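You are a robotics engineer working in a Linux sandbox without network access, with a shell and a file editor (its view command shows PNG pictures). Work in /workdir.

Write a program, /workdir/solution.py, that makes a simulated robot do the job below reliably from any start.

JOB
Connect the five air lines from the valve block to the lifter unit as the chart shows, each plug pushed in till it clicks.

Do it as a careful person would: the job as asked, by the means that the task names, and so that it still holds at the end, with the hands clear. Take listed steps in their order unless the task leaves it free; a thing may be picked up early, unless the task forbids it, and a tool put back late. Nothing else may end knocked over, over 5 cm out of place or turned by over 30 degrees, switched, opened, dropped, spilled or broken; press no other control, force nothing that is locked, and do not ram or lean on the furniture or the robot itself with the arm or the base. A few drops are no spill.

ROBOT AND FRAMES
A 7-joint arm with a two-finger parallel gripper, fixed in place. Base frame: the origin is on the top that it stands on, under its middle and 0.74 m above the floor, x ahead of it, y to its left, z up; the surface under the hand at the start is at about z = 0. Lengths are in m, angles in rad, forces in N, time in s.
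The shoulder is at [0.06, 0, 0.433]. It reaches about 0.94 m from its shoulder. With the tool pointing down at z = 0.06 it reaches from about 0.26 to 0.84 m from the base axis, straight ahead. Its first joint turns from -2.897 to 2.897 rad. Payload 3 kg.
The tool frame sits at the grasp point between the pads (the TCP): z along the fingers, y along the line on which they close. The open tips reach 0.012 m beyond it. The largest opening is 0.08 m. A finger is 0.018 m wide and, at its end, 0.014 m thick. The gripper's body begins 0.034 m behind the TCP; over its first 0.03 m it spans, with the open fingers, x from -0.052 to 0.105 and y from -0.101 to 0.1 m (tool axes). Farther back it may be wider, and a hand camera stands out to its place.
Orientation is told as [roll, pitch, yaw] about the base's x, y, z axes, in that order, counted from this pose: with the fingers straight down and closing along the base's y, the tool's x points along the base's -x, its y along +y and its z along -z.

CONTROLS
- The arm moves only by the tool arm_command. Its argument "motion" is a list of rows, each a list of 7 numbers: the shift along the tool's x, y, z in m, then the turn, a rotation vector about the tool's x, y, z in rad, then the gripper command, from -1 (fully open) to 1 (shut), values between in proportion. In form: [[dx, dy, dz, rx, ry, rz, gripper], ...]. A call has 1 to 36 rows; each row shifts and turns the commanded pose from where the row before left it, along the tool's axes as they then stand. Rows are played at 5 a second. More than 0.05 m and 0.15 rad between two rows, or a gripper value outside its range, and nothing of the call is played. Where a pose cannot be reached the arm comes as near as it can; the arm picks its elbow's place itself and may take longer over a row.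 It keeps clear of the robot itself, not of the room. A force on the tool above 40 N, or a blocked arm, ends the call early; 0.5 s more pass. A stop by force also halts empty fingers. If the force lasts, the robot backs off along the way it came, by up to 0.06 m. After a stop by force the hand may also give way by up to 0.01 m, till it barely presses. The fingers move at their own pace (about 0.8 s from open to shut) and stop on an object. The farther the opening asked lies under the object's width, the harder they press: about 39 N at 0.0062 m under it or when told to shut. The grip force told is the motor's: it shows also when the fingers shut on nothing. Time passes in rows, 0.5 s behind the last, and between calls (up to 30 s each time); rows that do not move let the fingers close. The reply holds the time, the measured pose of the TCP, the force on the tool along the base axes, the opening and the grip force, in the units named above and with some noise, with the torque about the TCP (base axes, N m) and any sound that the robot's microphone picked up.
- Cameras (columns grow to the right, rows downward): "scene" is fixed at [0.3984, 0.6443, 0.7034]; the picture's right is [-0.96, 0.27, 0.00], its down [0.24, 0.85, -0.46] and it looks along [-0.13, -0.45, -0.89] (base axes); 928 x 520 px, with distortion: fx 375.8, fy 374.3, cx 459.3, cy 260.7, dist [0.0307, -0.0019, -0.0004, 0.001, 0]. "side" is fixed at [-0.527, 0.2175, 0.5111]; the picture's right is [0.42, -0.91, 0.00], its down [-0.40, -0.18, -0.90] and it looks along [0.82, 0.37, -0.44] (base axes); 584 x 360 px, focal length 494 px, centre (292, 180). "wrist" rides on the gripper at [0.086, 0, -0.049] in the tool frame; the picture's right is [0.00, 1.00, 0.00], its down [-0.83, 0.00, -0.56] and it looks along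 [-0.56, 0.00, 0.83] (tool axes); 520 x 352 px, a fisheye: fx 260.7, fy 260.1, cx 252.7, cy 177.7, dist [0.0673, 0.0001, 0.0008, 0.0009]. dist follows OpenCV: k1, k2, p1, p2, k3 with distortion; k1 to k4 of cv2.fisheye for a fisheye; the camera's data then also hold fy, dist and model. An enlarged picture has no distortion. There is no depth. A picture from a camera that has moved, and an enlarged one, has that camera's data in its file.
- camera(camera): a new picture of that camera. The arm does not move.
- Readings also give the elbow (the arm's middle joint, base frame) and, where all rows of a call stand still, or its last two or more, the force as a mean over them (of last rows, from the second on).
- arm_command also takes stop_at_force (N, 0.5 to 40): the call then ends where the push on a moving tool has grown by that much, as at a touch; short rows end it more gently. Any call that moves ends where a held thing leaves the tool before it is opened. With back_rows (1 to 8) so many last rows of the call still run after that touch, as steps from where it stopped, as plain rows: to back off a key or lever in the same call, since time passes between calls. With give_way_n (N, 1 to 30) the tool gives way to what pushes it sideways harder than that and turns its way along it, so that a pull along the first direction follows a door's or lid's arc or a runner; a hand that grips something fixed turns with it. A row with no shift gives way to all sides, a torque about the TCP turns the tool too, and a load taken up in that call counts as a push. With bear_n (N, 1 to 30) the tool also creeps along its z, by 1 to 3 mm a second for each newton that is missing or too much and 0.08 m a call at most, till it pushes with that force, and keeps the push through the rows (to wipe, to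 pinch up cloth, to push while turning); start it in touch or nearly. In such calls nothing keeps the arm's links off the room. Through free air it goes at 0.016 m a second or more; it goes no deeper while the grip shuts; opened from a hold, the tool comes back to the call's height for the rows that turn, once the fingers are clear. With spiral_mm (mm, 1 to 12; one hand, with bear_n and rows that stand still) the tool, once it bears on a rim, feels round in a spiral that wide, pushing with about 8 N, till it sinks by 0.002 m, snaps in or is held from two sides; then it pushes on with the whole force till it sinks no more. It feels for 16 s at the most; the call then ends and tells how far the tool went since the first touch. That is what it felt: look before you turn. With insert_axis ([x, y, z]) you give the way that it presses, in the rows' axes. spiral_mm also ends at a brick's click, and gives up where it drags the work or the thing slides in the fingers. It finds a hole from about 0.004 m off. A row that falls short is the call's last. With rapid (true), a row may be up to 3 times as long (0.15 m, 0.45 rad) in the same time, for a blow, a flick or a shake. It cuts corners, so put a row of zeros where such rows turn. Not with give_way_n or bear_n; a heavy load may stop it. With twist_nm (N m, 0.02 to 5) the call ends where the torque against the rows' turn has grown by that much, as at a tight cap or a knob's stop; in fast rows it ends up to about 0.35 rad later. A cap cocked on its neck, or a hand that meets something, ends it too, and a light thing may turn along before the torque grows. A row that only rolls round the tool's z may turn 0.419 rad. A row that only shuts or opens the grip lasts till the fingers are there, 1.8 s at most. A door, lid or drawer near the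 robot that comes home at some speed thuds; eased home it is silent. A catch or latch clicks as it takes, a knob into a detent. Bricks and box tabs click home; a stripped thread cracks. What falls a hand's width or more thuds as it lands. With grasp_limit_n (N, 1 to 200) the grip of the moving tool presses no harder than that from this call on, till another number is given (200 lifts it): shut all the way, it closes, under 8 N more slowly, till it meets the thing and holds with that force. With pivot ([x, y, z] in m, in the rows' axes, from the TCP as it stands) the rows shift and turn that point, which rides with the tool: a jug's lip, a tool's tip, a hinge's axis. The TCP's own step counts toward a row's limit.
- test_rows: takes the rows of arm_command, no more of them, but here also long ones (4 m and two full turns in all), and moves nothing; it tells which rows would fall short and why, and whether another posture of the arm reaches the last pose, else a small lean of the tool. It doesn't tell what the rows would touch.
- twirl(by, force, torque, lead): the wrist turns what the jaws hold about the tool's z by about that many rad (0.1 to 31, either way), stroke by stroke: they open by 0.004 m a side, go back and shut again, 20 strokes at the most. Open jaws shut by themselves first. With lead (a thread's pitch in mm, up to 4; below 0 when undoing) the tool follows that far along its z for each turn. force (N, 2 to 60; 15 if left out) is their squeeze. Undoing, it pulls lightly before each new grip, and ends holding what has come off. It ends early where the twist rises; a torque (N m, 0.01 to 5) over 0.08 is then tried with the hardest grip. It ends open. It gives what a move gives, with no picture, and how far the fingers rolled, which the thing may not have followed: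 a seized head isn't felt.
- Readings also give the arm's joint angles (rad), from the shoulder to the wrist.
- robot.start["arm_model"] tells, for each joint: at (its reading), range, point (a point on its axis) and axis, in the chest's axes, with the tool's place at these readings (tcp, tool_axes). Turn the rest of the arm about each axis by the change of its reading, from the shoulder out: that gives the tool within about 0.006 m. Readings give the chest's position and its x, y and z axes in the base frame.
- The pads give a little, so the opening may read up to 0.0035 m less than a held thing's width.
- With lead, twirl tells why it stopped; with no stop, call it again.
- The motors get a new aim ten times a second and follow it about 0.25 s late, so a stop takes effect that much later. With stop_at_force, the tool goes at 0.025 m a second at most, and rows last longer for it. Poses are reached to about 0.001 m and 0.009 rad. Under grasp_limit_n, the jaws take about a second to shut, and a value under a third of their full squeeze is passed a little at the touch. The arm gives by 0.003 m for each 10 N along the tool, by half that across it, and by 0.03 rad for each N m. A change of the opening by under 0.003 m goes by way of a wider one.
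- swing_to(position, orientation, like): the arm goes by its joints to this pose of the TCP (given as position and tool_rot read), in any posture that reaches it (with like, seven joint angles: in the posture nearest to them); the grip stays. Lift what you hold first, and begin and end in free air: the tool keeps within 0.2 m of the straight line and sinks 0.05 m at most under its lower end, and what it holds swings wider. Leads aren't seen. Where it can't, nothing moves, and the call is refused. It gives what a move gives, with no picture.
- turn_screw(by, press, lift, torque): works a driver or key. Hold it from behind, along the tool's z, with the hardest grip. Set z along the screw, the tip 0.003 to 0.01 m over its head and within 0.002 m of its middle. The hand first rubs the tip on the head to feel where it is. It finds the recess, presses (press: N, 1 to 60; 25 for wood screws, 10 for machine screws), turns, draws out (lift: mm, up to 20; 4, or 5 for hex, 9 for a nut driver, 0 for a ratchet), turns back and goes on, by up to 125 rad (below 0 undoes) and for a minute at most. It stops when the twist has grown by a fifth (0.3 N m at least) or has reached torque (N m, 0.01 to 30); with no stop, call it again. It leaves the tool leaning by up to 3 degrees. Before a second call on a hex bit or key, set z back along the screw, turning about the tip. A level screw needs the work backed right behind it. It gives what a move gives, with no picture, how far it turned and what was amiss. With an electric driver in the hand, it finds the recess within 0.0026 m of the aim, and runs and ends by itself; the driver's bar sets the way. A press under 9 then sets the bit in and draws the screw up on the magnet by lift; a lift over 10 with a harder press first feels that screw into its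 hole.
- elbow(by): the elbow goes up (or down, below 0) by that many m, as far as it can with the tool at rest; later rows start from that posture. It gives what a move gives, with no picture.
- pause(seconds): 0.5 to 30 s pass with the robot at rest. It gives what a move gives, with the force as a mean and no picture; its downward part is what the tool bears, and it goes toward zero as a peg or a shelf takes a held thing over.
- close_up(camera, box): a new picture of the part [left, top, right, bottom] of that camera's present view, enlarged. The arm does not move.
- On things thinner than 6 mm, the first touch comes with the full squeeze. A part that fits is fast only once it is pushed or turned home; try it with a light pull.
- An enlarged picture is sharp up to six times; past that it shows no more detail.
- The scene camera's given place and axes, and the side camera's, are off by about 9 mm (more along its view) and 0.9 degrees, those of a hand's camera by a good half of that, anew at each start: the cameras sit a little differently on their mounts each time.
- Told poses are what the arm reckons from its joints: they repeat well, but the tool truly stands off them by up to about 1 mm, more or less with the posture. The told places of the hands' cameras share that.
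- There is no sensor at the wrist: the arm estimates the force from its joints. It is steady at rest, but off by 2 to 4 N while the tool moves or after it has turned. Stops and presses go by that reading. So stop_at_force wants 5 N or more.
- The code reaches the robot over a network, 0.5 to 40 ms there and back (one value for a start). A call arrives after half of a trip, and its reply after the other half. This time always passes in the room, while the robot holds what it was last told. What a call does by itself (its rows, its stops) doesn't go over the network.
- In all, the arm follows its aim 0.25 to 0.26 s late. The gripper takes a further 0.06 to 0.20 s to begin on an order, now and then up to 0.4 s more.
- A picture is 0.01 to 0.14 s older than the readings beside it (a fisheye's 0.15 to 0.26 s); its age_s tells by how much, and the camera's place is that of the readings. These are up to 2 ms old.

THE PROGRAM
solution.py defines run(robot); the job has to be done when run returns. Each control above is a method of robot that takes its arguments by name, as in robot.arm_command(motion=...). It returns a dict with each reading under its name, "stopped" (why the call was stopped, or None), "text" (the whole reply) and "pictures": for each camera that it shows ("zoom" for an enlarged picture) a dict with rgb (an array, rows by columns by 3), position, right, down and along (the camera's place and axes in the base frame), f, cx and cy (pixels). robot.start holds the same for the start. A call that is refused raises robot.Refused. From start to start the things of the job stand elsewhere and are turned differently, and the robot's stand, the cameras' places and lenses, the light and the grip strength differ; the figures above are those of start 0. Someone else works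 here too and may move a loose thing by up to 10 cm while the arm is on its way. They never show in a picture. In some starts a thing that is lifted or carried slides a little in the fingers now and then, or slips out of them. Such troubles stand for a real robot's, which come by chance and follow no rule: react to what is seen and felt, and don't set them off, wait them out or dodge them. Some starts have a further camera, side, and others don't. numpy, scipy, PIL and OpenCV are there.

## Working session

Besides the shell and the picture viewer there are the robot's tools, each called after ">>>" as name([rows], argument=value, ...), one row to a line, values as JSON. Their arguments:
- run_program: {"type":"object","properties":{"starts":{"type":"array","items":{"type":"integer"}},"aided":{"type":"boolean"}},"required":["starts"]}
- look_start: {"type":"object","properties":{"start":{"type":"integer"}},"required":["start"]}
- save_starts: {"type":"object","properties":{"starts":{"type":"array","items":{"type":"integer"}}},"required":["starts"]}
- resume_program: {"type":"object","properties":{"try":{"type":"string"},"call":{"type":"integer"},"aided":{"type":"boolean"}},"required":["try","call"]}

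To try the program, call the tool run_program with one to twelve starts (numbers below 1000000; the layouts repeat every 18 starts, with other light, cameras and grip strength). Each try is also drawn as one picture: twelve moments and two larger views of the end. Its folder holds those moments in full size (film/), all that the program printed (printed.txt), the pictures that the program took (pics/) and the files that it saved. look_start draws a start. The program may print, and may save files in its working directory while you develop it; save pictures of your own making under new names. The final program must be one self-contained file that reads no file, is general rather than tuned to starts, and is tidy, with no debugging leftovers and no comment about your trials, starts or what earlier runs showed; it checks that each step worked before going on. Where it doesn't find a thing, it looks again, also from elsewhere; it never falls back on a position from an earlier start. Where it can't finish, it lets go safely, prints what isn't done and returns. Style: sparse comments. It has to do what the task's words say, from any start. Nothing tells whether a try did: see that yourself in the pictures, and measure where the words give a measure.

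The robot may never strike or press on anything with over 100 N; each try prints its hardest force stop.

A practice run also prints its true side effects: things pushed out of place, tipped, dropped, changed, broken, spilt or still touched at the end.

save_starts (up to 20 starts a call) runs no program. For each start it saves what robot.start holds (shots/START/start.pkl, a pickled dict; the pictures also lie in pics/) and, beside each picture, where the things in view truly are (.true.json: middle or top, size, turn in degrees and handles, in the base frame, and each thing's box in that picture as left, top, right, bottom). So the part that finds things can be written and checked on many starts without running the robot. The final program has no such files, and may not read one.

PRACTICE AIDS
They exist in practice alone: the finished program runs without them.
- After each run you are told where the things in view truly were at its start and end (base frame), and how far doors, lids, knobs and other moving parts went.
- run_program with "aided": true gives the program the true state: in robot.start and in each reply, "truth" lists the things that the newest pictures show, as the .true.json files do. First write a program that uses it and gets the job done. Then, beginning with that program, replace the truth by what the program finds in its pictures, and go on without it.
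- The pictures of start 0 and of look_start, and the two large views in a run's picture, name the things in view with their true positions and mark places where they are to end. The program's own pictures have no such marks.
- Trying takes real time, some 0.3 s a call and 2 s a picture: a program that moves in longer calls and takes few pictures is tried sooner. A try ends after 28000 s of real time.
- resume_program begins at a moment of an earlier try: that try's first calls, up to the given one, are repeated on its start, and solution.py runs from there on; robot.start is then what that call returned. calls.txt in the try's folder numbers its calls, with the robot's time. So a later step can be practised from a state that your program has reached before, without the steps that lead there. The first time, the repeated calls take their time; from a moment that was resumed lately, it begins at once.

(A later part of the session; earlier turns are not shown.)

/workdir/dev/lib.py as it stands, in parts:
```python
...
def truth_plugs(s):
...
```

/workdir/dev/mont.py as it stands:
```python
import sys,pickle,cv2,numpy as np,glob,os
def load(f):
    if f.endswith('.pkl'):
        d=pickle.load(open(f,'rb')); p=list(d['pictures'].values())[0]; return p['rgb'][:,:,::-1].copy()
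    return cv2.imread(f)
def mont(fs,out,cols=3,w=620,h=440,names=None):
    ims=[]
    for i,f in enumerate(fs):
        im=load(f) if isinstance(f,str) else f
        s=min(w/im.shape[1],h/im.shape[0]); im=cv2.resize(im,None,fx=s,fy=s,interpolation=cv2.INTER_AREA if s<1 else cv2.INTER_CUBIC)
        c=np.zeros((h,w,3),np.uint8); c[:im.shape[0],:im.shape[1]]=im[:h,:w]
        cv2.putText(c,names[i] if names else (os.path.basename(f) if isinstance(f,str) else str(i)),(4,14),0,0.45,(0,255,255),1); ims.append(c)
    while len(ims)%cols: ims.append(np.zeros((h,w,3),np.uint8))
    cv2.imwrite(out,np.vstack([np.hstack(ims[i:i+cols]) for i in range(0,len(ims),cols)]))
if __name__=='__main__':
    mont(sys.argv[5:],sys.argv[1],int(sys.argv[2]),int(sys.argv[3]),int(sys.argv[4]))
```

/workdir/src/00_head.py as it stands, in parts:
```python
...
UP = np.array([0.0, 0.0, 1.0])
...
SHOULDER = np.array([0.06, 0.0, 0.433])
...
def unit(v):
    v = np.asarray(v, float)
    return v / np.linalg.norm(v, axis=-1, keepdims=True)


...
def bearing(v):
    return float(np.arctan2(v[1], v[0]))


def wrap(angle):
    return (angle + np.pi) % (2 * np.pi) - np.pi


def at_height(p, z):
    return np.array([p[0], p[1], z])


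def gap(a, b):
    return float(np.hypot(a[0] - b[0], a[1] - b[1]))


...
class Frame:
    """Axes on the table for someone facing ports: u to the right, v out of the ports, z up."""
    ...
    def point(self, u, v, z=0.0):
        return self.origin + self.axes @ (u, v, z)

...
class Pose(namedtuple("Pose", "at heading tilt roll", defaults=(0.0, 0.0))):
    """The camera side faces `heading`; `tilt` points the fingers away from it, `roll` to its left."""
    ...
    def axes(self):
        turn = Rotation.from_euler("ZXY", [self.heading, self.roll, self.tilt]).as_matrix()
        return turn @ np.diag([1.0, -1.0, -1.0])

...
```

>>> run_program(starts=[9,11,17,10], aided=true)

```text
start 9: the program ran to its end; ended at 19 s after 22 calls; force stops 0; side effects: none; picture: runs/008_start9/film.png
truly, at the start (base frame, m): red air line middle [0.533, 0.478, 0.003]; red plug middle [0.592, 0.374, 0.008], turned -165.0 degrees; red plug middle [0.535, 0.358, 0.008], turned -165.0 degrees; blue air line middle [0.33, 0.393, 0.003]; blue plug middle [0.284, 0.283, 0.008], turned 143.0 degrees; blue plug middle [0.236, 0.319, 0.008], turned 143.0 degrees; yellow air line middle [0.74, 0.381, 0.003]; yellow plug middle [0.788, 0.271, 0.008], turned -171.0 degrees; yellow plug middle [0.729, 0.261, 0.008], turned -171.0 degrees; black air line middle [0.412, 0.445, 0.005]; black plug middle [0.444, 0.329, 0.008], turned -177.0 degrees; black plug middle [0.39, 0.329, 0.007], turned 179.0 degrees; green air line middle [0.538, 0.389, 0.007]; green plug middle [0.55, 0.269, 0.008], turned 168.0 degrees; green plug middle [0.492, 0.281, 0.008], turned 168.0 degrees; air line chart middle [0.463, -0.024, 0.133], turned 177.0 degrees
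truly, at the end (base frame, m): red air line middle [0.533, 0.478, 0.003]; red plug middle [0.592, 0.374, 0.008], turned -165.0 degrees; red plug middle [0.535, 0.358, 0.008], turned -165.0 degrees; blue air line middle [0.33, 0.393, 0.003]; blue plug middle [0.284, 0.283, 0.008], turned 143.0 degrees; blue plug middle [0.236, 0.319, 0.008], turned 143.0 degrees; yellow air line middle [0.74, 0.381, 0.003]; yellow plug middle [0.788, 0.271, 0.008], turned -171.0 degrees; yellow plug middle [0.729, 0.261, 0.008], turned -171.0 degrees; black air line middle [0.412, 0.445, 0.005]; black plug middle [0.444, 0.329, 0.008], turned -177.0 degrees; black plug middle [0.39, 0.329, 0.007], turned 179.0 degrees; green air line middle [0.538, 0.389, 0.007]; green plug middle [0.55, 0.269, 0.008], turned 168.0 degrees; green plug middle [0.492, 0.281, 0.008], turned 168.0 degrees

start 11: the program ran to its end; ended at 18 s after 22 calls; force stops 0; side effects: none; picture: runs/008_start11/film.png
truly, at the start (base frame, m): red air line middle [0.468, 0.392, 0.004]; red plug middle [0.528, 0.308, 0.008], turned -172.0 degrees; red plug middle [0.471, 0.257, 0.007], turned -166.0 degrees; blue air line middle [0.343, 0.474, 0.003]; blue plug middle [0.309, 0.36, 0.008], turned 149.0 degrees; blue plug middle [0.257, 0.391, 0.008], turned 149.0 degrees; yellow air line middle [0.683, 0.443, 0.004]; yellow plug middle [0.737, 0.336, 0.008], turned -168.0 degrees; yellow plug middle [0.677, 0.324, 0.008], turned -167.0 degrees; black air line middle [0.445, 0.446, 0.003]; black plug middle [0.497, 0.338, 0.008], turned -163.0 degrees; black plug middle [0.439, 0.327, 0.008], turned -170.0 degrees; green air line middle [0.626, 0.388, 0.004]; green plug middle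 [0.631, 0.269, 0.008], turned 167.0 degrees; green plug middle [0.572, 0.281, 0.008], turned 167.0 degrees
truly, at the end (base frame, m): red air line middle [0.468, 0.392, 0.004]; red plug middle [0.528, 0.308, 0.008], turned -172.0 degrees; red plug middle [0.471, 0.257, 0.007], turned -166.0 degrees; blue air line middle [0.343, 0.474, 0.003]; blue plug middle [0.309, 0.36, 0.008], turned 149.0 degrees; blue plug middle [0.257, 0.391, 0.008], turned 149.0 degrees; yellow air line middle [0.683, 0.443, 0.004]; yellow plug middle [0.737, 0.336, 0.008], turned -168.0 degrees; yellow plug middle [0.677, 0.324, 0.008], turned -167.0 degrees; black air line middle [0.445, 0.446, 0.003]; black plug middle [0.497, 0.338, 0.008], turned -163.0 degrees; black plug middle [0.439, 0.327, 0.008], turned -170.0 degrees; green air line middle [0.626, 0.388, 0.004]; green plug middle [0.631, 0.269, 0.008], turned 167.0 degrees; green plug middle [0.572, 0.281, 0.008], turned 167.0 degrees

start 17: the program ran to its end; ended at 19 s after 21 calls; force stops 0; side effects: none; picture: runs/008_start17/film.png
truly, at the start (base frame, m): red air line middle [0.609, 0.451, 0.003]; red plug middle [0.583, 0.334, 0.008], turned 153.0 degrees; red plug middle [0.53, 0.361, 0.008], turned 153.0 degrees; blue air line middle [0.356, 0.497, 0.003]; blue plug middle [0.39, 0.382, 0.008], turned -178.0 degrees; blue plug middle [0.33, 0.381, 0.008], turned -178.0 degrees; yellow air line middle [0.79, 0.255, 0.003]; yellow plug middle [0.882, 0.179, 0.008], turned -144.0 degrees; yellow plug middle [0.834, 0.143, 0.008], turned -148.0 degrees; black air line middle [0.412, 0.379, 0.003]; black plug middle [0.491, 0.289, 0.008], turned -153.0 degrees; black plug middle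 [0.438, 0.262, 0.008], turned -153.0 degrees; green air line middle [0.734, 0.393, 0.003]; green plug middle [0.775, 0.28, 0.008], turned -175.0 degrees; green plug middle [0.715, 0.275, 0.008], turned -175.0 degrees; air line chart middle [0.639, -0.031, 0.133], turned 179.0 degrees
truly, at the end (base frame, m): red air line middle [0.609, 0.451, 0.003]; red plug middle [0.583, 0.334, 0.008], turned 153.0 degrees; red plug middle [0.53, 0.361, 0.008], turned 153.0 degrees; blue air line middle [0.356, 0.497, 0.003]; blue plug middle [0.39, 0.382, 0.008], turned -178.0 degrees; blue plug middle [0.33, 0.381, 0.008], turned -178.0 degrees; yellow air line middle [0.79, 0.255, 0.003]; yellow plug middle [0.882, 0.179, 0.008], turned -144.0 degrees; yellow plug middle [0.834, 0.143, 0.008], turned -148.0 degrees; black air line middle [0.412, 0.379, 0.003]; black plug middle [0.491, 0.289, 0.008], turned -153.0 degrees; black plug middle [0.438, 0.262, 0.008], turned -153.0 degrees; green air line middle [0.734, 0.393, 0.003]; green plug middle [0.775, 0.28, 0.008], turned -175.0 degrees; green plug middle [0.715, 0.275, 0.008], turned -175.0 degrees

start 10: the program ran to its end; ended at 16 s after 22 calls; force stops 0; side effects: none; picture: runs/008_start10/film.png
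truly, at the start (base frame, m): red air line middle [0.095, 0.648, 0.003]; red plug middle [0.212, 0.622, 0.008], turned -116.0 degrees; red plug middle [0.186, 0.569, 0.008], turned -117.0 degrees; blue air line middle [-0.04, 0.386, 0.003]; blue plug middle [0.063, 0.333, 0.008], turned -131.0 degrees; blue plug middle [0.032, 0.288, 0.008], turned -132.0 degrees; yellow air line middle [0.275, 0.725, 0.003]; yellow plug middle [0.383, 0.674, 0.008], turned -130.0 degrees; yellow plug middle [0.344, 0.628, 0.008], turned -130.0 degrees; black air line middle [0.047, 0.494, 0.005]; black plug middle [0.15, 0.451, 0.007], turned 73.0 degrees; black plug middle [0.101, 0.393, 0.008], turned 25.0 degrees; green air line middle [0.21, 0.634, 0.003]; green plug middle [0.306, 0.585, 0.008], turned -116.0 degrees; green plug middle [0.28, 0.531, 0.008], turned -116.0 degrees; air line chart middle [0.491, 0.332, 0.133], turned -142.0 degrees
truly, at the end (base frame, m): red air line middle [0.095, 0.648, 0.003]; red plug middle [0.212, 0.622, 0.008], turned -116.0 degrees; red plug middle [0.186, 0.569, 0.008], turned -117.0 degrees; blue air line middle [-0.04, 0.386, 0.003]; blue plug middle [0.063, 0.333, 0.008], turned -131.0 degrees; blue plug middle [0.032, 0.288, 0.008], turned -132.0 degrees; yellow air line middle [0.275, 0.725, 0.003]; yellow plug middle [0.383, 0.674, 0.008], turned -130.0 degrees; yellow plug middle [0.344, 0.628, 0.008], turned -130.0 degrees; black air line middle [0.047, 0.494, 0.005]; black plug middle [0.15, 0.451, 0.007], turned 73.0 degrees; black plug middle [0.101, 0.393, 0.008], turned 25.0 degrees; green air line middle [0.21, 0.634, 0.003]; green plug middle [0.306, 0.585, 0.008], turned -116.0 degrees; green plug middle [0.28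, 0.531, 0.008], turned -116.0 degrees
```

```bash
cd /workdir; for d in $(ls -d runs/* | tail -4); do echo $d; cat $d/log.txt | grep -v "^ \[" | cut -c1-420; done
```

```text
runs/008_start10
[3 3s] Plug(colour='green', at=array([0.2716, 0.5303, 0.0075]), heading=-0.4614956173946546, score=0.9543632864952087)
[3 3s] Plug(colour='yellow', at=array([0.3359, 0.6288, 0.0075]), heading=-0.6877256232146652, score=0.9271323084831238)
[3 3s] Plug(colour='yellow', at=array([0.3741, 0.6748, 0.0075]), heading=-0.6862311737140561, score=0.9189661145210266)
[3 3s] Plug(colour='blue', at=array([0.0552, 0.3332, 0.0075]), heading=-0.7487872110913772, score=0.9080775380134583)
[3 3s] Plug(colour='green', at=array([0.2973, 0.5833, 0.0075]), heading=-0.44447481234315706, score=0.8981700539588928)
[3 3s] Plug(colour='red', at=array([0.2029, 0.6224, 0.0075]), heading=-0.45418131900820985, score=0.888462483882904)
[3 3s] Plug(colour='red', at=array([0.1766, 0.5689, 0.0075]), heading=-0.475031137497145, score=0.8680208325386047)
[3 3s] Plug(colour='blue', at=array([0.024 , 0.2878, 0.0075]), heading=-0.7713479080155122, score=0.8647388815879822)
[6 5s] [[0.2381 0.3853 0.042 ]
[6 5s] [(array([0.3719, 0.5194, 0.    ]), 2.358153927623821), (array([0.1813, 0.3282, 0.    ]), 2.357969500426103)]
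[6 5s] adjust 10 rms mm 0.0303 mount [ 0.0002 -0.0806  0.0581 -0.6914  2.3248  3.2827] [0.3734 0.52   2.352  0.1815 0.3297 2.3523]
[7 6s]    > out of reach, approached as far as the arm can: row 3 (row 3: the arm would meet the robot's body; short by 0.008 m and 0.052 rad)
[11 8s] [2.197, 1.463, -1.187, 1.543, 1.203, 1.419, 2.072] [ 0.0262 -0.0403  0.0116]
[13 11s] [2.037, 1.229, -1.094, 1.702, 1.58, 1.215, 1.08] [ 0.0232 -0.0396  0.0146]
[15 14s] [2.347, 0.881, -0.66, 2.293, 1.187, 0.164, 0.668] [ 0.0194 -0.0348  0.0144]
[15 14s] adjust 16 rms mm 0.09793 mount [1.9223 2.9476 1.8231 5.5867 7.8643 1.6264] [0.3766 0.5223 2.3567 0.1857 0.3312 2.3575]
[15 14s] adjust 16 rms mm 0.09729 mount [1.9129 2.9655 1.8222 5.6376 7.8958 1.5899] [0.3766 0.5223 2.3568 0.1857 0.3312 2.3575]
[16 14s] blue 38.68 0.29 'every row is in reach' ['stopped', 'text', 'every row is in reach', 'truth', 'pictures']
[17 14s] yellow 75.64 0.7443 'would fall short: row 2 (row 2: the arm is stretched; short by 0.02 m and 0.0 rad; no clear posture reaches the last pose from here)' ['stopped', 'text', 'would fall short', 'truth', 'pictures']
[18 14s] blue 38.68 0.29 'every row is in reach' ['stopped', 'text', 'every row is in reach', 'truth', 'pictures']
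[22 16s] real s 27.49
runs/008_start11
[3 4s] Plug(colour='blue', at=array([0.3167, 0.369 , 0.0075]), heading=-2.119682821353196, score=0.9370066523551941)
[3 4s] Plug(colour='blue', at=array([0.2663, 0.3993, 0.0075]), heading=-2.126933033089969, score=0.9341372847557068)
[3 4s] Plug(colour='yellow', at=array([0.7298, 0.3477, 0.0075]), heading=-1.3577385597554323, score=0.9088388085365295)
[3 4s] Plug(colour='red', at=array([0.4688, 0.2697, 0.0075]), heading=-1.3238287782149112, score=0.8992837071418762)
[3 4s] Plug(colour='green', at=array([0.6301, 0.2817, 0.0075]), heading=-1.802850511525604, score=0.8975301384925842)
[3 4s] Plug(colour='yellow', at=array([0.6713, 0.3356, 0.0075]), heading=-1.3498589914733028, score=0.8842939734458923)
[3 4s] Plug(colour='red', at=array([0.5255, 0.3201, 0.0075]), heading=-1.432058248534856, score=0.882916271686554)
[3 4s] Plug(colour='green', at=array([0.5724, 0.2933, 0.0075]), heading=-1.794983308927501, score=0.8809111714363098)
[6 6s] [[0.2957 0.2139 0.042 ]
[6 6s] [(array([0.628 , 0.2109, 0.    ]), 1.5628150771828664), (array([0.3712, 0.2133, 0.    ]), 1.562623129674606)]
[6 6s] adjust 10 rms mm 0.04869 mount [ 0.0211  6.1246 -3.6118 -7.1417 -2.6941 -3.8729] [0.633  0.1973 1.5711 0.3632 0.1977 1.5718]
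[10 10s]    > out of reach, approached as far as the arm can: row 6 (row 6: joint 2, 7 at its end (1 is at the shoulder); short by 0.027 m and 0.105 rad)
[11 10s] [1.616, 1.723, -1.461, 1.604, 1.302, 1.71, 2.073] [ 0.0174  0.0024 -0.0209]
[13 12s] [1.471, 1.271, -1.253, 1.805, 1.459, 1.278, 1.194] [ 0.0143 -0.0065 -0.0198]
[15 15s] [2.238, 1.431, -1.166, 2.363, 1.407, 0.859, 0.738] [ 0.0153  0.0129 -0.0251]
[15 15s] adjust 27 rms mm 0.2358 mount [  2.4854   1.539  -10.0652  -6.1955  -8.2389  -1.6211] [0.6341 0.205  1.5675 0.3643 0.2062 1.5658]
[15 15s] adjust 27 rms mm 0.2359 mount [  2.494    1.5485 -10.0654  -6.1579  -8.2246  -1.6402] [0.6342 0.205  1.5675 0.3643 0.2062 1.5658]
[16 15s] blue -4.538 0.4494 'would fall short: row 1, 2 (row 1: joint 7 at its end (1 is at the shoulder); short by 0.031 m and 0.209 rad; another posture of the arm reaches the last pose)' ['stopped', 'text', 'would fall short', 'truth', 'pictures']
[17 15s] yellow 74.78 0.7546 'every row is in reach' ['stopped', 'text', 'every row is in reach', 'truth', 'pictures']
[18 15s] blue -4.538 0.4494 'would fall short: row 1, 2 (row 1: joint 7 at its end (1 is at the shoulder); short by 0.031 m and 0.209 rad; another posture of the arm reaches the last pose)' ['stopped', 'text', 'would fall short', 'truth', 'pictures']
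[22 18s] real s 29.94
runs/008_start17
[3 4s] Plug(colour='green', at=array([0.7732, 0.2902, 0.0075]), heading=-1.4658909391657522, score=0.9443387389183044)
[3 4s] Plug(colour='red', at=array([0.5366, 0.3668, 0.0075]), heading=-2.0260006326991657, score=0.8994848132133484)
[3 4s] Plug(colour='blue', at=array([0.3949, 0.3879, 0.0075]), heading=-1.5319850086190854, score=0.8923878073692322)
[3 4s] Plug(colour='blue', at=array([0.3365, 0.3855, 0.0075]), heading=-1.523767970776599, score=0.8907676339149475)
[3 4s] Plug(colour='red', at=array([0.5891, 0.3405, 0.0075]), heading=-2.023342458192599, score=0.8902295231819153)
[3 4s] Plug(colour='green', at=array([0.7144, 0.2844, 0.0075]), heading=-1.473708424624907, score=0.8819999098777771)
[6 7s] [[0.3411 0.2016 0.042 ]
[6 7s] [(array([0.6831, 0.2051, 0.    ]), 1.5812172620055465), (array([0.4191, 0.2022, 0.    ]), 1.5793458581959638)]
[6 7s] adjust 11 rms mm 0.0361 mount [ 0.0048  2.5399 -1.7469 -3.4781 -0.2012 -0.2906] [0.6862 0.1984 1.5828 0.4162 0.1951 1.5831]
[10 11s]    > out of reach, approached as far as the arm can: row 5 (row 5: joint 2, 7 at its end (1 is at the shoulder); short by 0.005 m and 0.017 rad)
[11 11s] [1.463, 1.723, -1.489, 1.414, 1.269, 1.716, 2.073] [ 0.022   0.0029 -0.0262]
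[13 13s] [1.335, 1.344, -1.276, 1.604, 1.454, 1.351, 1.211] [ 0.0187 -0.0078 -0.0255]
[15 16s] [2.094, 1.442, -1.189, 2.276, 1.388, 0.845, 0.637] [ 0.0183  0.0179 -0.0321]
[15 16s] adjust 27 rms mm 0.303 mount [ 1.5773 -0.6627 -7.3681  0.0408 -5.1873  3.1584] [0.6866 0.2049 1.5716 0.417  0.2036 1.578 ]
[15 16s] adjust 27 rms mm 0.3034 mount [ 1.576  -0.6629 -7.3672  0.0436 -5.1938  3.1649] [0.6865 0.2049 1.5716 0.417  0.2036 1.5779]
[16 16s] blue 38.34 0.4744 'every row is in reach' ['stopped', 'text', 'every row is in reach', 'truth', 'pictures']
[17 16s] red 26.34 0.6014 'every row is in reach' ['stopped', 'text', 'every row is in reach', 'truth', 'pictures']
[21 19s] real s 30.46
runs/008_start9
[3 4s] Plug(colour='blue', at=array([0.2473, 0.3255, 0.0075]), heading=-2.2241816603709013, score=0.9523867964744568)
[3 4s] Plug(colour='yellow', at=array([0.7289, 0.2726, 0.0075]), heading=-1.4055545203648936, score=0.9433864951133728)
[3 4s] Plug(colour='blue', at=array([0.295 , 0.2901, 0.0075]), heading=-2.2156398156882195, score=0.9378225207328796)
[3 4s] Plug(colour='yellow', at=array([0.7874, 0.2824, 0.0075]), heading=-1.3942850470412766, score=0.9323530793190002)
[3 4s] Plug(colour='red', at=array([0.5356, 0.3683, 0.0075]), heading=-1.2937097740623302, score=0.8941548466682434)
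[3 4s] Plug(colour='green', at=array([0.4979, 0.2916, 0.0075]), heading=-1.7622536751049256, score=0.8603596091270447)
[3 4s] Plug(colour='green', at=array([0.5558, 0.2796, 0.0075]), heading=-1.762604822199749, score=0.8504593968391418)
[3 4s] Plug(colour='red', at=array([0.5922, 0.3841, 0.0075]), heading=-1.3008701280858175, score=0.7571401000022888)
[6 7s] [[0.2898 0.204  0.042 ]
[6 7s] [(array([0.636 , 0.2059, 0.    ]), 1.5762124911128121), (array([0.3692, 0.2044, 0.    ]), 1.5757297107613586)]
[6 7s] adjust 10 rms mm 0.03148 mount [-0.0068  1.4683 -1.0512 -1.4564  2.0383  2.8549] [0.6387 0.2019 1.5713 0.3686 0.2018 1.5714]
[10 11s]    > out of reach, approached as far as the arm can: row 6 (row 6: joint 2, 7 at its end (1 is at the shoulder); short by 0.031 m and 0.122 rad)
[11 11s] [1.6, 1.723, -1.468, 1.574, 1.292, 1.719, 2.072] [ 0.0187  0.0034 -0.0234]
[13 14s] [1.478, 1.342, -1.304, 1.775, 1.508, 1.346, 1.199] [ 0.016  -0.0076 -0.0211]
[15 17s] [2.234, 1.442, -1.178, 2.356, 1.41, 0.873, 0.714] [ 0.0168  0.0155 -0.0285]
[15 17s] adjust 26 rms mm 0.2455 mount [-3.6517  0.5355 -5.0747  3.6695  2.174   0.99  ] [0.6355 0.2071 1.5721 0.3655 0.2064 1.5733]
[15 17s] adjust 27 rms mm 0.2572 mount [-3.7447  0.3933 -5.0778  3.0502  2.035   1.3278] [0.6354 0.207  1.5718 0.3654 0.2065 1.5728]
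[16 17s] blue -7.517 0.3756 "would fall short: row 1, 2 (row 1: the arm would meet the robot's body; short by 0.034 m and 0.244 rad; another posture of the arm reaches the last pose)" ['stopped', 'text', 'would fall short', 'truth', 'pictures']
[17 17s] yellow 78.9 0.7803 'every row is in reach' ['stopped', 'text', 'every row is in reach', 'truth', 'pictures']
[18 17s] blue -7.517 0.3756 "would fall short: row 1, 2 (row 1: the arm would meet the robot's body; short by 0.034 m and 0.244 rad; another posture of the arm reaches the last pose)" ['stopped', 'text', 'would fall short', 'truth', 'pictures']
[22 19s] real s 31.86
```

```bash
cd /workdir/dev; cat > kin.py <<'EOF'
from lib import *
M=pickle.load(open('../shots/0/start.pkl','rb'))['arm_model']
Q0=np.array(M['at']); RG=np.array(M['range']); PT=np.array(M['point'])+[0,0,0.433]; AX=unit(M['axis']); TCP=np.array(M['tcp'])+[0,0,0.433]; TA=np.array(M['tool_axes']).T
def rod(a,t):
    K=np.array([[0,-a[2],a[1]],[a[2],0,-a[0]],[-a[1],a[0],0]]); return np.eye(3)+np.sin(t)*K+(1-np.cos(t))*K@K
def fk(q):
    R=np.eye(3); t=np.zeros(3); P=[];A=[]
    for i in range(7):
        P.append(R@PT[i]+t); A.append(R@AX[i]); r=rod(AX[i],q[i]-Q0[i]); t=t+R@(PT[i]-r@PT[i]); R=R@r
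    return R@TCP+t,R@TA,np.array(P),np.array(A)
def swivel(q):
    p,R,P,A=fk(q); w=unit(P[5]-SHOULDER); e=P[3]-SHOULDER; up=unit(UP-w*(w@UP)); return np.degrees(np.arctan2(e@np.cross(up,w),e@up))
def ik(pose,q7):
    az=bearing(pose.at-SHOULDER); best=None
    for sw in (0,0.5,-0.5):
        q=np.clip([az+sw,0.8,-sw,1.9,sw*2,0.5,q7],RG[:,0]+0.06,RG[:,1]-0.06)
        def f(q):
            p,R,_,_=fk(q); return np.r_[(p-pose.at)*1000,Rotation.from_matrix(R@pose.axes.T).as_rotvec()*300,swivel(q)*0.01]
        s=least_squares(f,q,bounds=(RG[:,0]+0.05,RG[:,1]-0.05),max_nfev=60)
        if best is None or s.cost<best.cost: best=s
        if best.cost<0.005: break
    return best.x,np.linalg.norm(best.fun[:6])
if __name__=='__main__':
    for s,blocks in {9:[(0.6354,0.207,1.5718),(0.3654,0.2065,1.5718)],10:[(0.3766,0.5223,2.3568),(0.1857,0.3312,2.3575)],17:[(0.6865,0.2049,1.5716),(0.417,0.2036,1.5716)]}.items():
        B=[Frame(b,b[2]) for b in blocks]
        items=[('p1',B[0].point(-.08,.03,.05),B[0].heading),('pA',B[1].point(-.08,.03,.05),B[0].heading),('pE',B[1].point(.08,.03,.05),B[0].heading)]+[(p.colour,at_height(p.at,0.015),p.heading+np.pi) for p in sorted(truth_plugs(s),key=lambda p:(p.colour,-p.at[0]))[::2]]
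        for n,at,h in items:
            o=f'{s} {n:7} r={gap(at,SHOULDER):.3f} rel={np.degrees(wrap(h-bearing(at-SHOULDER))):4.0f}'
            for nm,pose,q7 in (('R+',Pose(at,h,np.radians(10)),1.9),('R-',Pose(at,h,np.radians(10)),-3.5),('F',Pose(at,h+np.pi,np.radians(-36)),-0.5)):
                q,e=ik(pose,q7); o+=f' | {nm} err {e:4.1f} sw {swivel(q):4.0f} q5 {q[4]:5.2f} q6 {q[5]:5.2f} q7 {q[6]:5.2f}'
            print(o)
EOF
time python3 kin.py
```

```text
9 p1      r=0.697 rel=  70 | R+ err  0.0 sw    7 q5 -0.05 q6  0.75 q7  2.03 | R- err 31.6 sw  -68 q5 -1.57 q6  1.26 q7 -3.60 | F err  0.0 sw    0 q5 -0.59 q6  1.23 q7 -0.78
9 pA      r=0.452 rel=  59 | R+ err  0.0 sw   12 q5  0.28 q6  0.23 q7  2.03 | R- err  0.0 sw   -1 q5 -0.62 q6  0.29 q7 -3.60 | F err  0.0 sw    4 q5 -0.57 q6  0.80 q7 -0.36
9 pE      r=0.327 rel=  44 | R+ err  0.0 sw    7 q5  0.61 q6  0.03 q7  2.03 | R- err  0.0 sw   -0 q5 -1.12 q6  0.16 q7 -2.93 | F err  0.0 sw    2 q5 -0.54 q6  0.68 q7 -0.11
9 black   r=0.511 rel=  52 | R+ err  0.0 sw   17 q5  0.44 q6  0.36 q7  2.03 | R- err  0.0 sw   -2 q5 -0.50 q6  0.37 q7 -3.60 | F err  0.0 sw    0 q5 -0.54 q6  0.94 q7 -0.34
9 blue    r=0.370 rel=   1 | R+ err 19.7 sw   40 q5  1.57 q6  0.67 q7  2.03 | R- err  0.0 sw    1 q5  0.14 q6  0.10 q7 -3.27 | F err  0.0 sw   -0 q5 -0.02 q6  0.78 q7 -0.00
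9 green   r=0.565 rel=  49 | R+ err  0.0 sw   22 q5  0.54 q6  0.52 q7  2.03 | R- err  0.0 sw   -5 q5 -0.47 q6  0.51 q7 -3.60 | F err  0.0 sw   -0 q5 -0.47 q6  1.07 q7 -0.40
9 red     r=0.653 rel=  69 | R+ err  0.0 sw   10 q5  0.00 q6  0.60 q7  2.03 | R- err 10.0 sw  -66 q5 -1.57 q6  1.21 q7 -3.60 | F err  0.0 sw    0 q5 -0.62 q6  1.10 q7 -0.67
9 yellow  r=0.779 rel=  78 | R+ err  9.0 sw   -0 q5  0.00 q6  1.10 q7  1.87 | R- err 94.8 sw  -57 q5 -1.57 q6  1.06 q7 -3.60 | F err 36.2 sw   -0 q5 -0.00 q6  1.24 q7 -1.11
10 p1      r=0.696 rel=  75 | R+ err  0.0 sw    1 q5 -0.22 q6  0.73 q7  2.03 | R- err 46.7 sw  -63 q5 -1.57 q6  1.19 q7 -3.60 | F err  0.0 sw    0 q5 -0.64 q6  1.15 q7 -0.81
10 pA      r=0.440 rel=  67 | R+ err  0.0 sw   10 q5  0.11 q6  0.17 q7  2.03 | R- err  0.0 sw   -2 q5 -0.79 q6  0.27 q7 -3.60 | F err  0.0 sw    0 q5 -0.80 q6  0.78 q7 -0.30
10 pE      r=0.300 rel=  54 | R+ err  0.0 sw    5 q5  1.12 q6 -0.03 q7  1.45 | R- err  0.0 sw   -0 q5 -1.44 q6  0.16 q7 -2.82 | F err  0.0 sw    0 q5 -0.81 q6  0.64 q7 -0.02
10 black   r=0.461 rel=  83 | R+ err  0.0 sw   10 q5 -0.24 q6  0.09 q7  2.03 | R- err  0.0 sw   -9 q5 -1.17 q6  0.34 q7 -3.60 | F err  0.0 sw    0 q5 -1.08 q6  0.70 q7 -0.31
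10 blue    r=0.339 rel=  48 | R+ err  0.0 sw    6 q5  0.84 q6 -0.00 q7  1.76 | R- err  0.0 sw   -0 q5 -1.28 q6  0.15 q7 -2.86 | F err  0.0 sw    0 q5 -0.70 q6  0.66 q7 -0.05
10 green   r=0.635 rel=  86 | R+ err  0.0 sw    0 q5 -0.37 q6  0.50 q7  1.98 | R- err 50.0 sw  -49 q5 -1.57 q6  0.94 q7 -3.60 | F err  0.0 sw    1 q5 -0.83 q6  0.88 q7 -0.72
10 red     r=0.642 rel=  77 | R+ err  0.0 sw    4 q5 -0.21 q6  0.54 q7  2.03 | R- err 28.3 sw  -59 q5 -1.57 q6  1.10 q7 -3.60 | F err  0.0 sw    0 q5 -0.72 q6  0.99 q7 -0.69
10 yellow  r=0.750 rel=  75 | R+ err  0.0 sw    0 q5 -0.21 q6  0.93 q7  1.99 | R- err 72.0 sw  -61 q5 -1.57 q6  1.12 q7 -3.60 | F err 17.9 sw    0 q5  0.00 q6  1.30 q7 -1.06
17 p1      r=0.745 rel=  72 | R+ err  0.0 sw    3 q5 -0.14 q6  0.92 q7  2.03 | R- err 59.0 sw  -66 q5 -1.57 q6  1.22 q7 -3.60 | F err 10.6 sw    0 q5  0.00 q6  1.38 q7 -1.04
17 pA      r=0.496 rel=  62 | R+ err  0.0 sw   12 q5  0.19 q6  0.31 q7  2.03 | R- err  0.0 sw   -7 q5 -0.74 q6  0.42 q7 -3.60 | F err  0.0 sw   -0 q5 -0.67 q6  0.88 q7 -0.38
17 pE      r=0.362 rel=  50 | R+ err  0.0 sw   10 q5  0.50 q6  0.09 q7  2.01 | R- err  0.0 sw   -0 q5 -0.95 q6  0.18 q7 -3.18 | F err  0.0 sw    3 q5 -0.57 q6  0.71 q7 -0.19
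17 black   r=0.520 rel=  82 | R+ err  0.0 sw    7 q5 -0.25 q6  0.23 q7  2.03 | R- err  0.0 sw  -38 q5 -1.43 q6  0.78 q7 -3.60 | F err  0.0 sw    6 q5 -0.84 q6  0.69 q7 -0.51
17 blue    r=0.511 rel=  42 | R+ err  0.0 sw   23 q5  0.67 q6  0.46 q7  2.03 | R- err  0.0 sw   -0 q5 -0.32 q6  0.38 q7 -3.57 | F err  0.0 sw    0 q5 -0.43 q6  0.99 q7 -0.29
17 green   r=0.770 rel=  73 | R+ err  4.5 sw   -0 q5  0.00 q6  1.12 q7  1.95 | R- err 78.0 sw  -62 q5 -1.57 q6  1.13 q7 -3.60 | F err 37.1 sw   -0 q5  0.00 q6  1.28 q7 -1.04
17 red     r=0.628 rel=  30 | R+ err  5.9 sw   81 q5  1.51 q6  1.28 q7  2.03 | R- err  0.0 sw   -0 q5 -0.14 q6  0.67 q7 -3.54 | F err  0.0 sw    0 q5 -0.26 q6  1.40 q7 -0.33
17 yellow  r=0.838 rel= 113 | R+ err 43.3 sw   -0 q5  0.00 q6  0.93 q7  1.25 | R- err 186.9 sw   -4 q5 -1.57 q6  0.24 q7 -3.60 | F err 33.1 sw   28 q5 -0.22 q6  0.85 q7 -1.55
real	0m11.092s
user	0m11.207s
sys	0m0.036s
```

```bash
cd /workdir; ls runs/008_start11/pics | tr '\n' ' '; python3 dev/mont.py v/m.png 4 460 400 runs/008_start11/pics/0{02,05,09}_zoom.png runs/008_start11/pics/020_wrist.png runs/008_start10/pics/0{09,13,21,22}_zoom.png
```

```text
000_scene.json 000_scene.png 000_side.json 000_side.png 000_wrist.json 000_wrist.png 002_zoom.json 002_zoom.png 003_zoom.json 003_zoom.png 006_zoom.json 006_zoom.png 007_zoom.json 007_zoom.png 009_wrist.json 009_wrist.png 010_zoom.json 010_zoom.png 012_zoom.json 012_zoom.png 015_zoom.json 015_zoom.png 017_zoom.json 017_zoom.png 023_wrist.json 023_wrist.png 024_zoom.json 024_zoom.png 025_zoom.json 025_zoom.png [ WARN:0@0.023] global loadsave.cpp:275 findDecoder imread_('runs/008_start11/pics/005_zoom.png'): can't open/read file: check file path/integrity
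Traceback (most recent call last):
  File "/workdir/dev/mont.py", line 16, in <module>
    mont(sys.argv[5:],sys.argv[1],int(sys.argv[2]),int(sys.argv[3]),int(sys.argv[4]))
    ~~~~^^^^^^^^^^^^^^^^^^^^^^^^^^^^^^^^^^^^^^^^^^^^^^^^^^^^^^^^^^^^^^^^^^^^^^^^^^^^^
  File "/workdir/dev/mont.py", line 10, in mont
    s=min(w/im.shape[1],h/im.shape[0]); im=cv2.resize(im,None,fx=s,fy=s,interpolation=cv2.INTER_AREA if s<1 else cv2.INTER_CUBIC)
            ^^^^^^^^
AttributeError: 'NoneType' object has no attribute 'shape'
```

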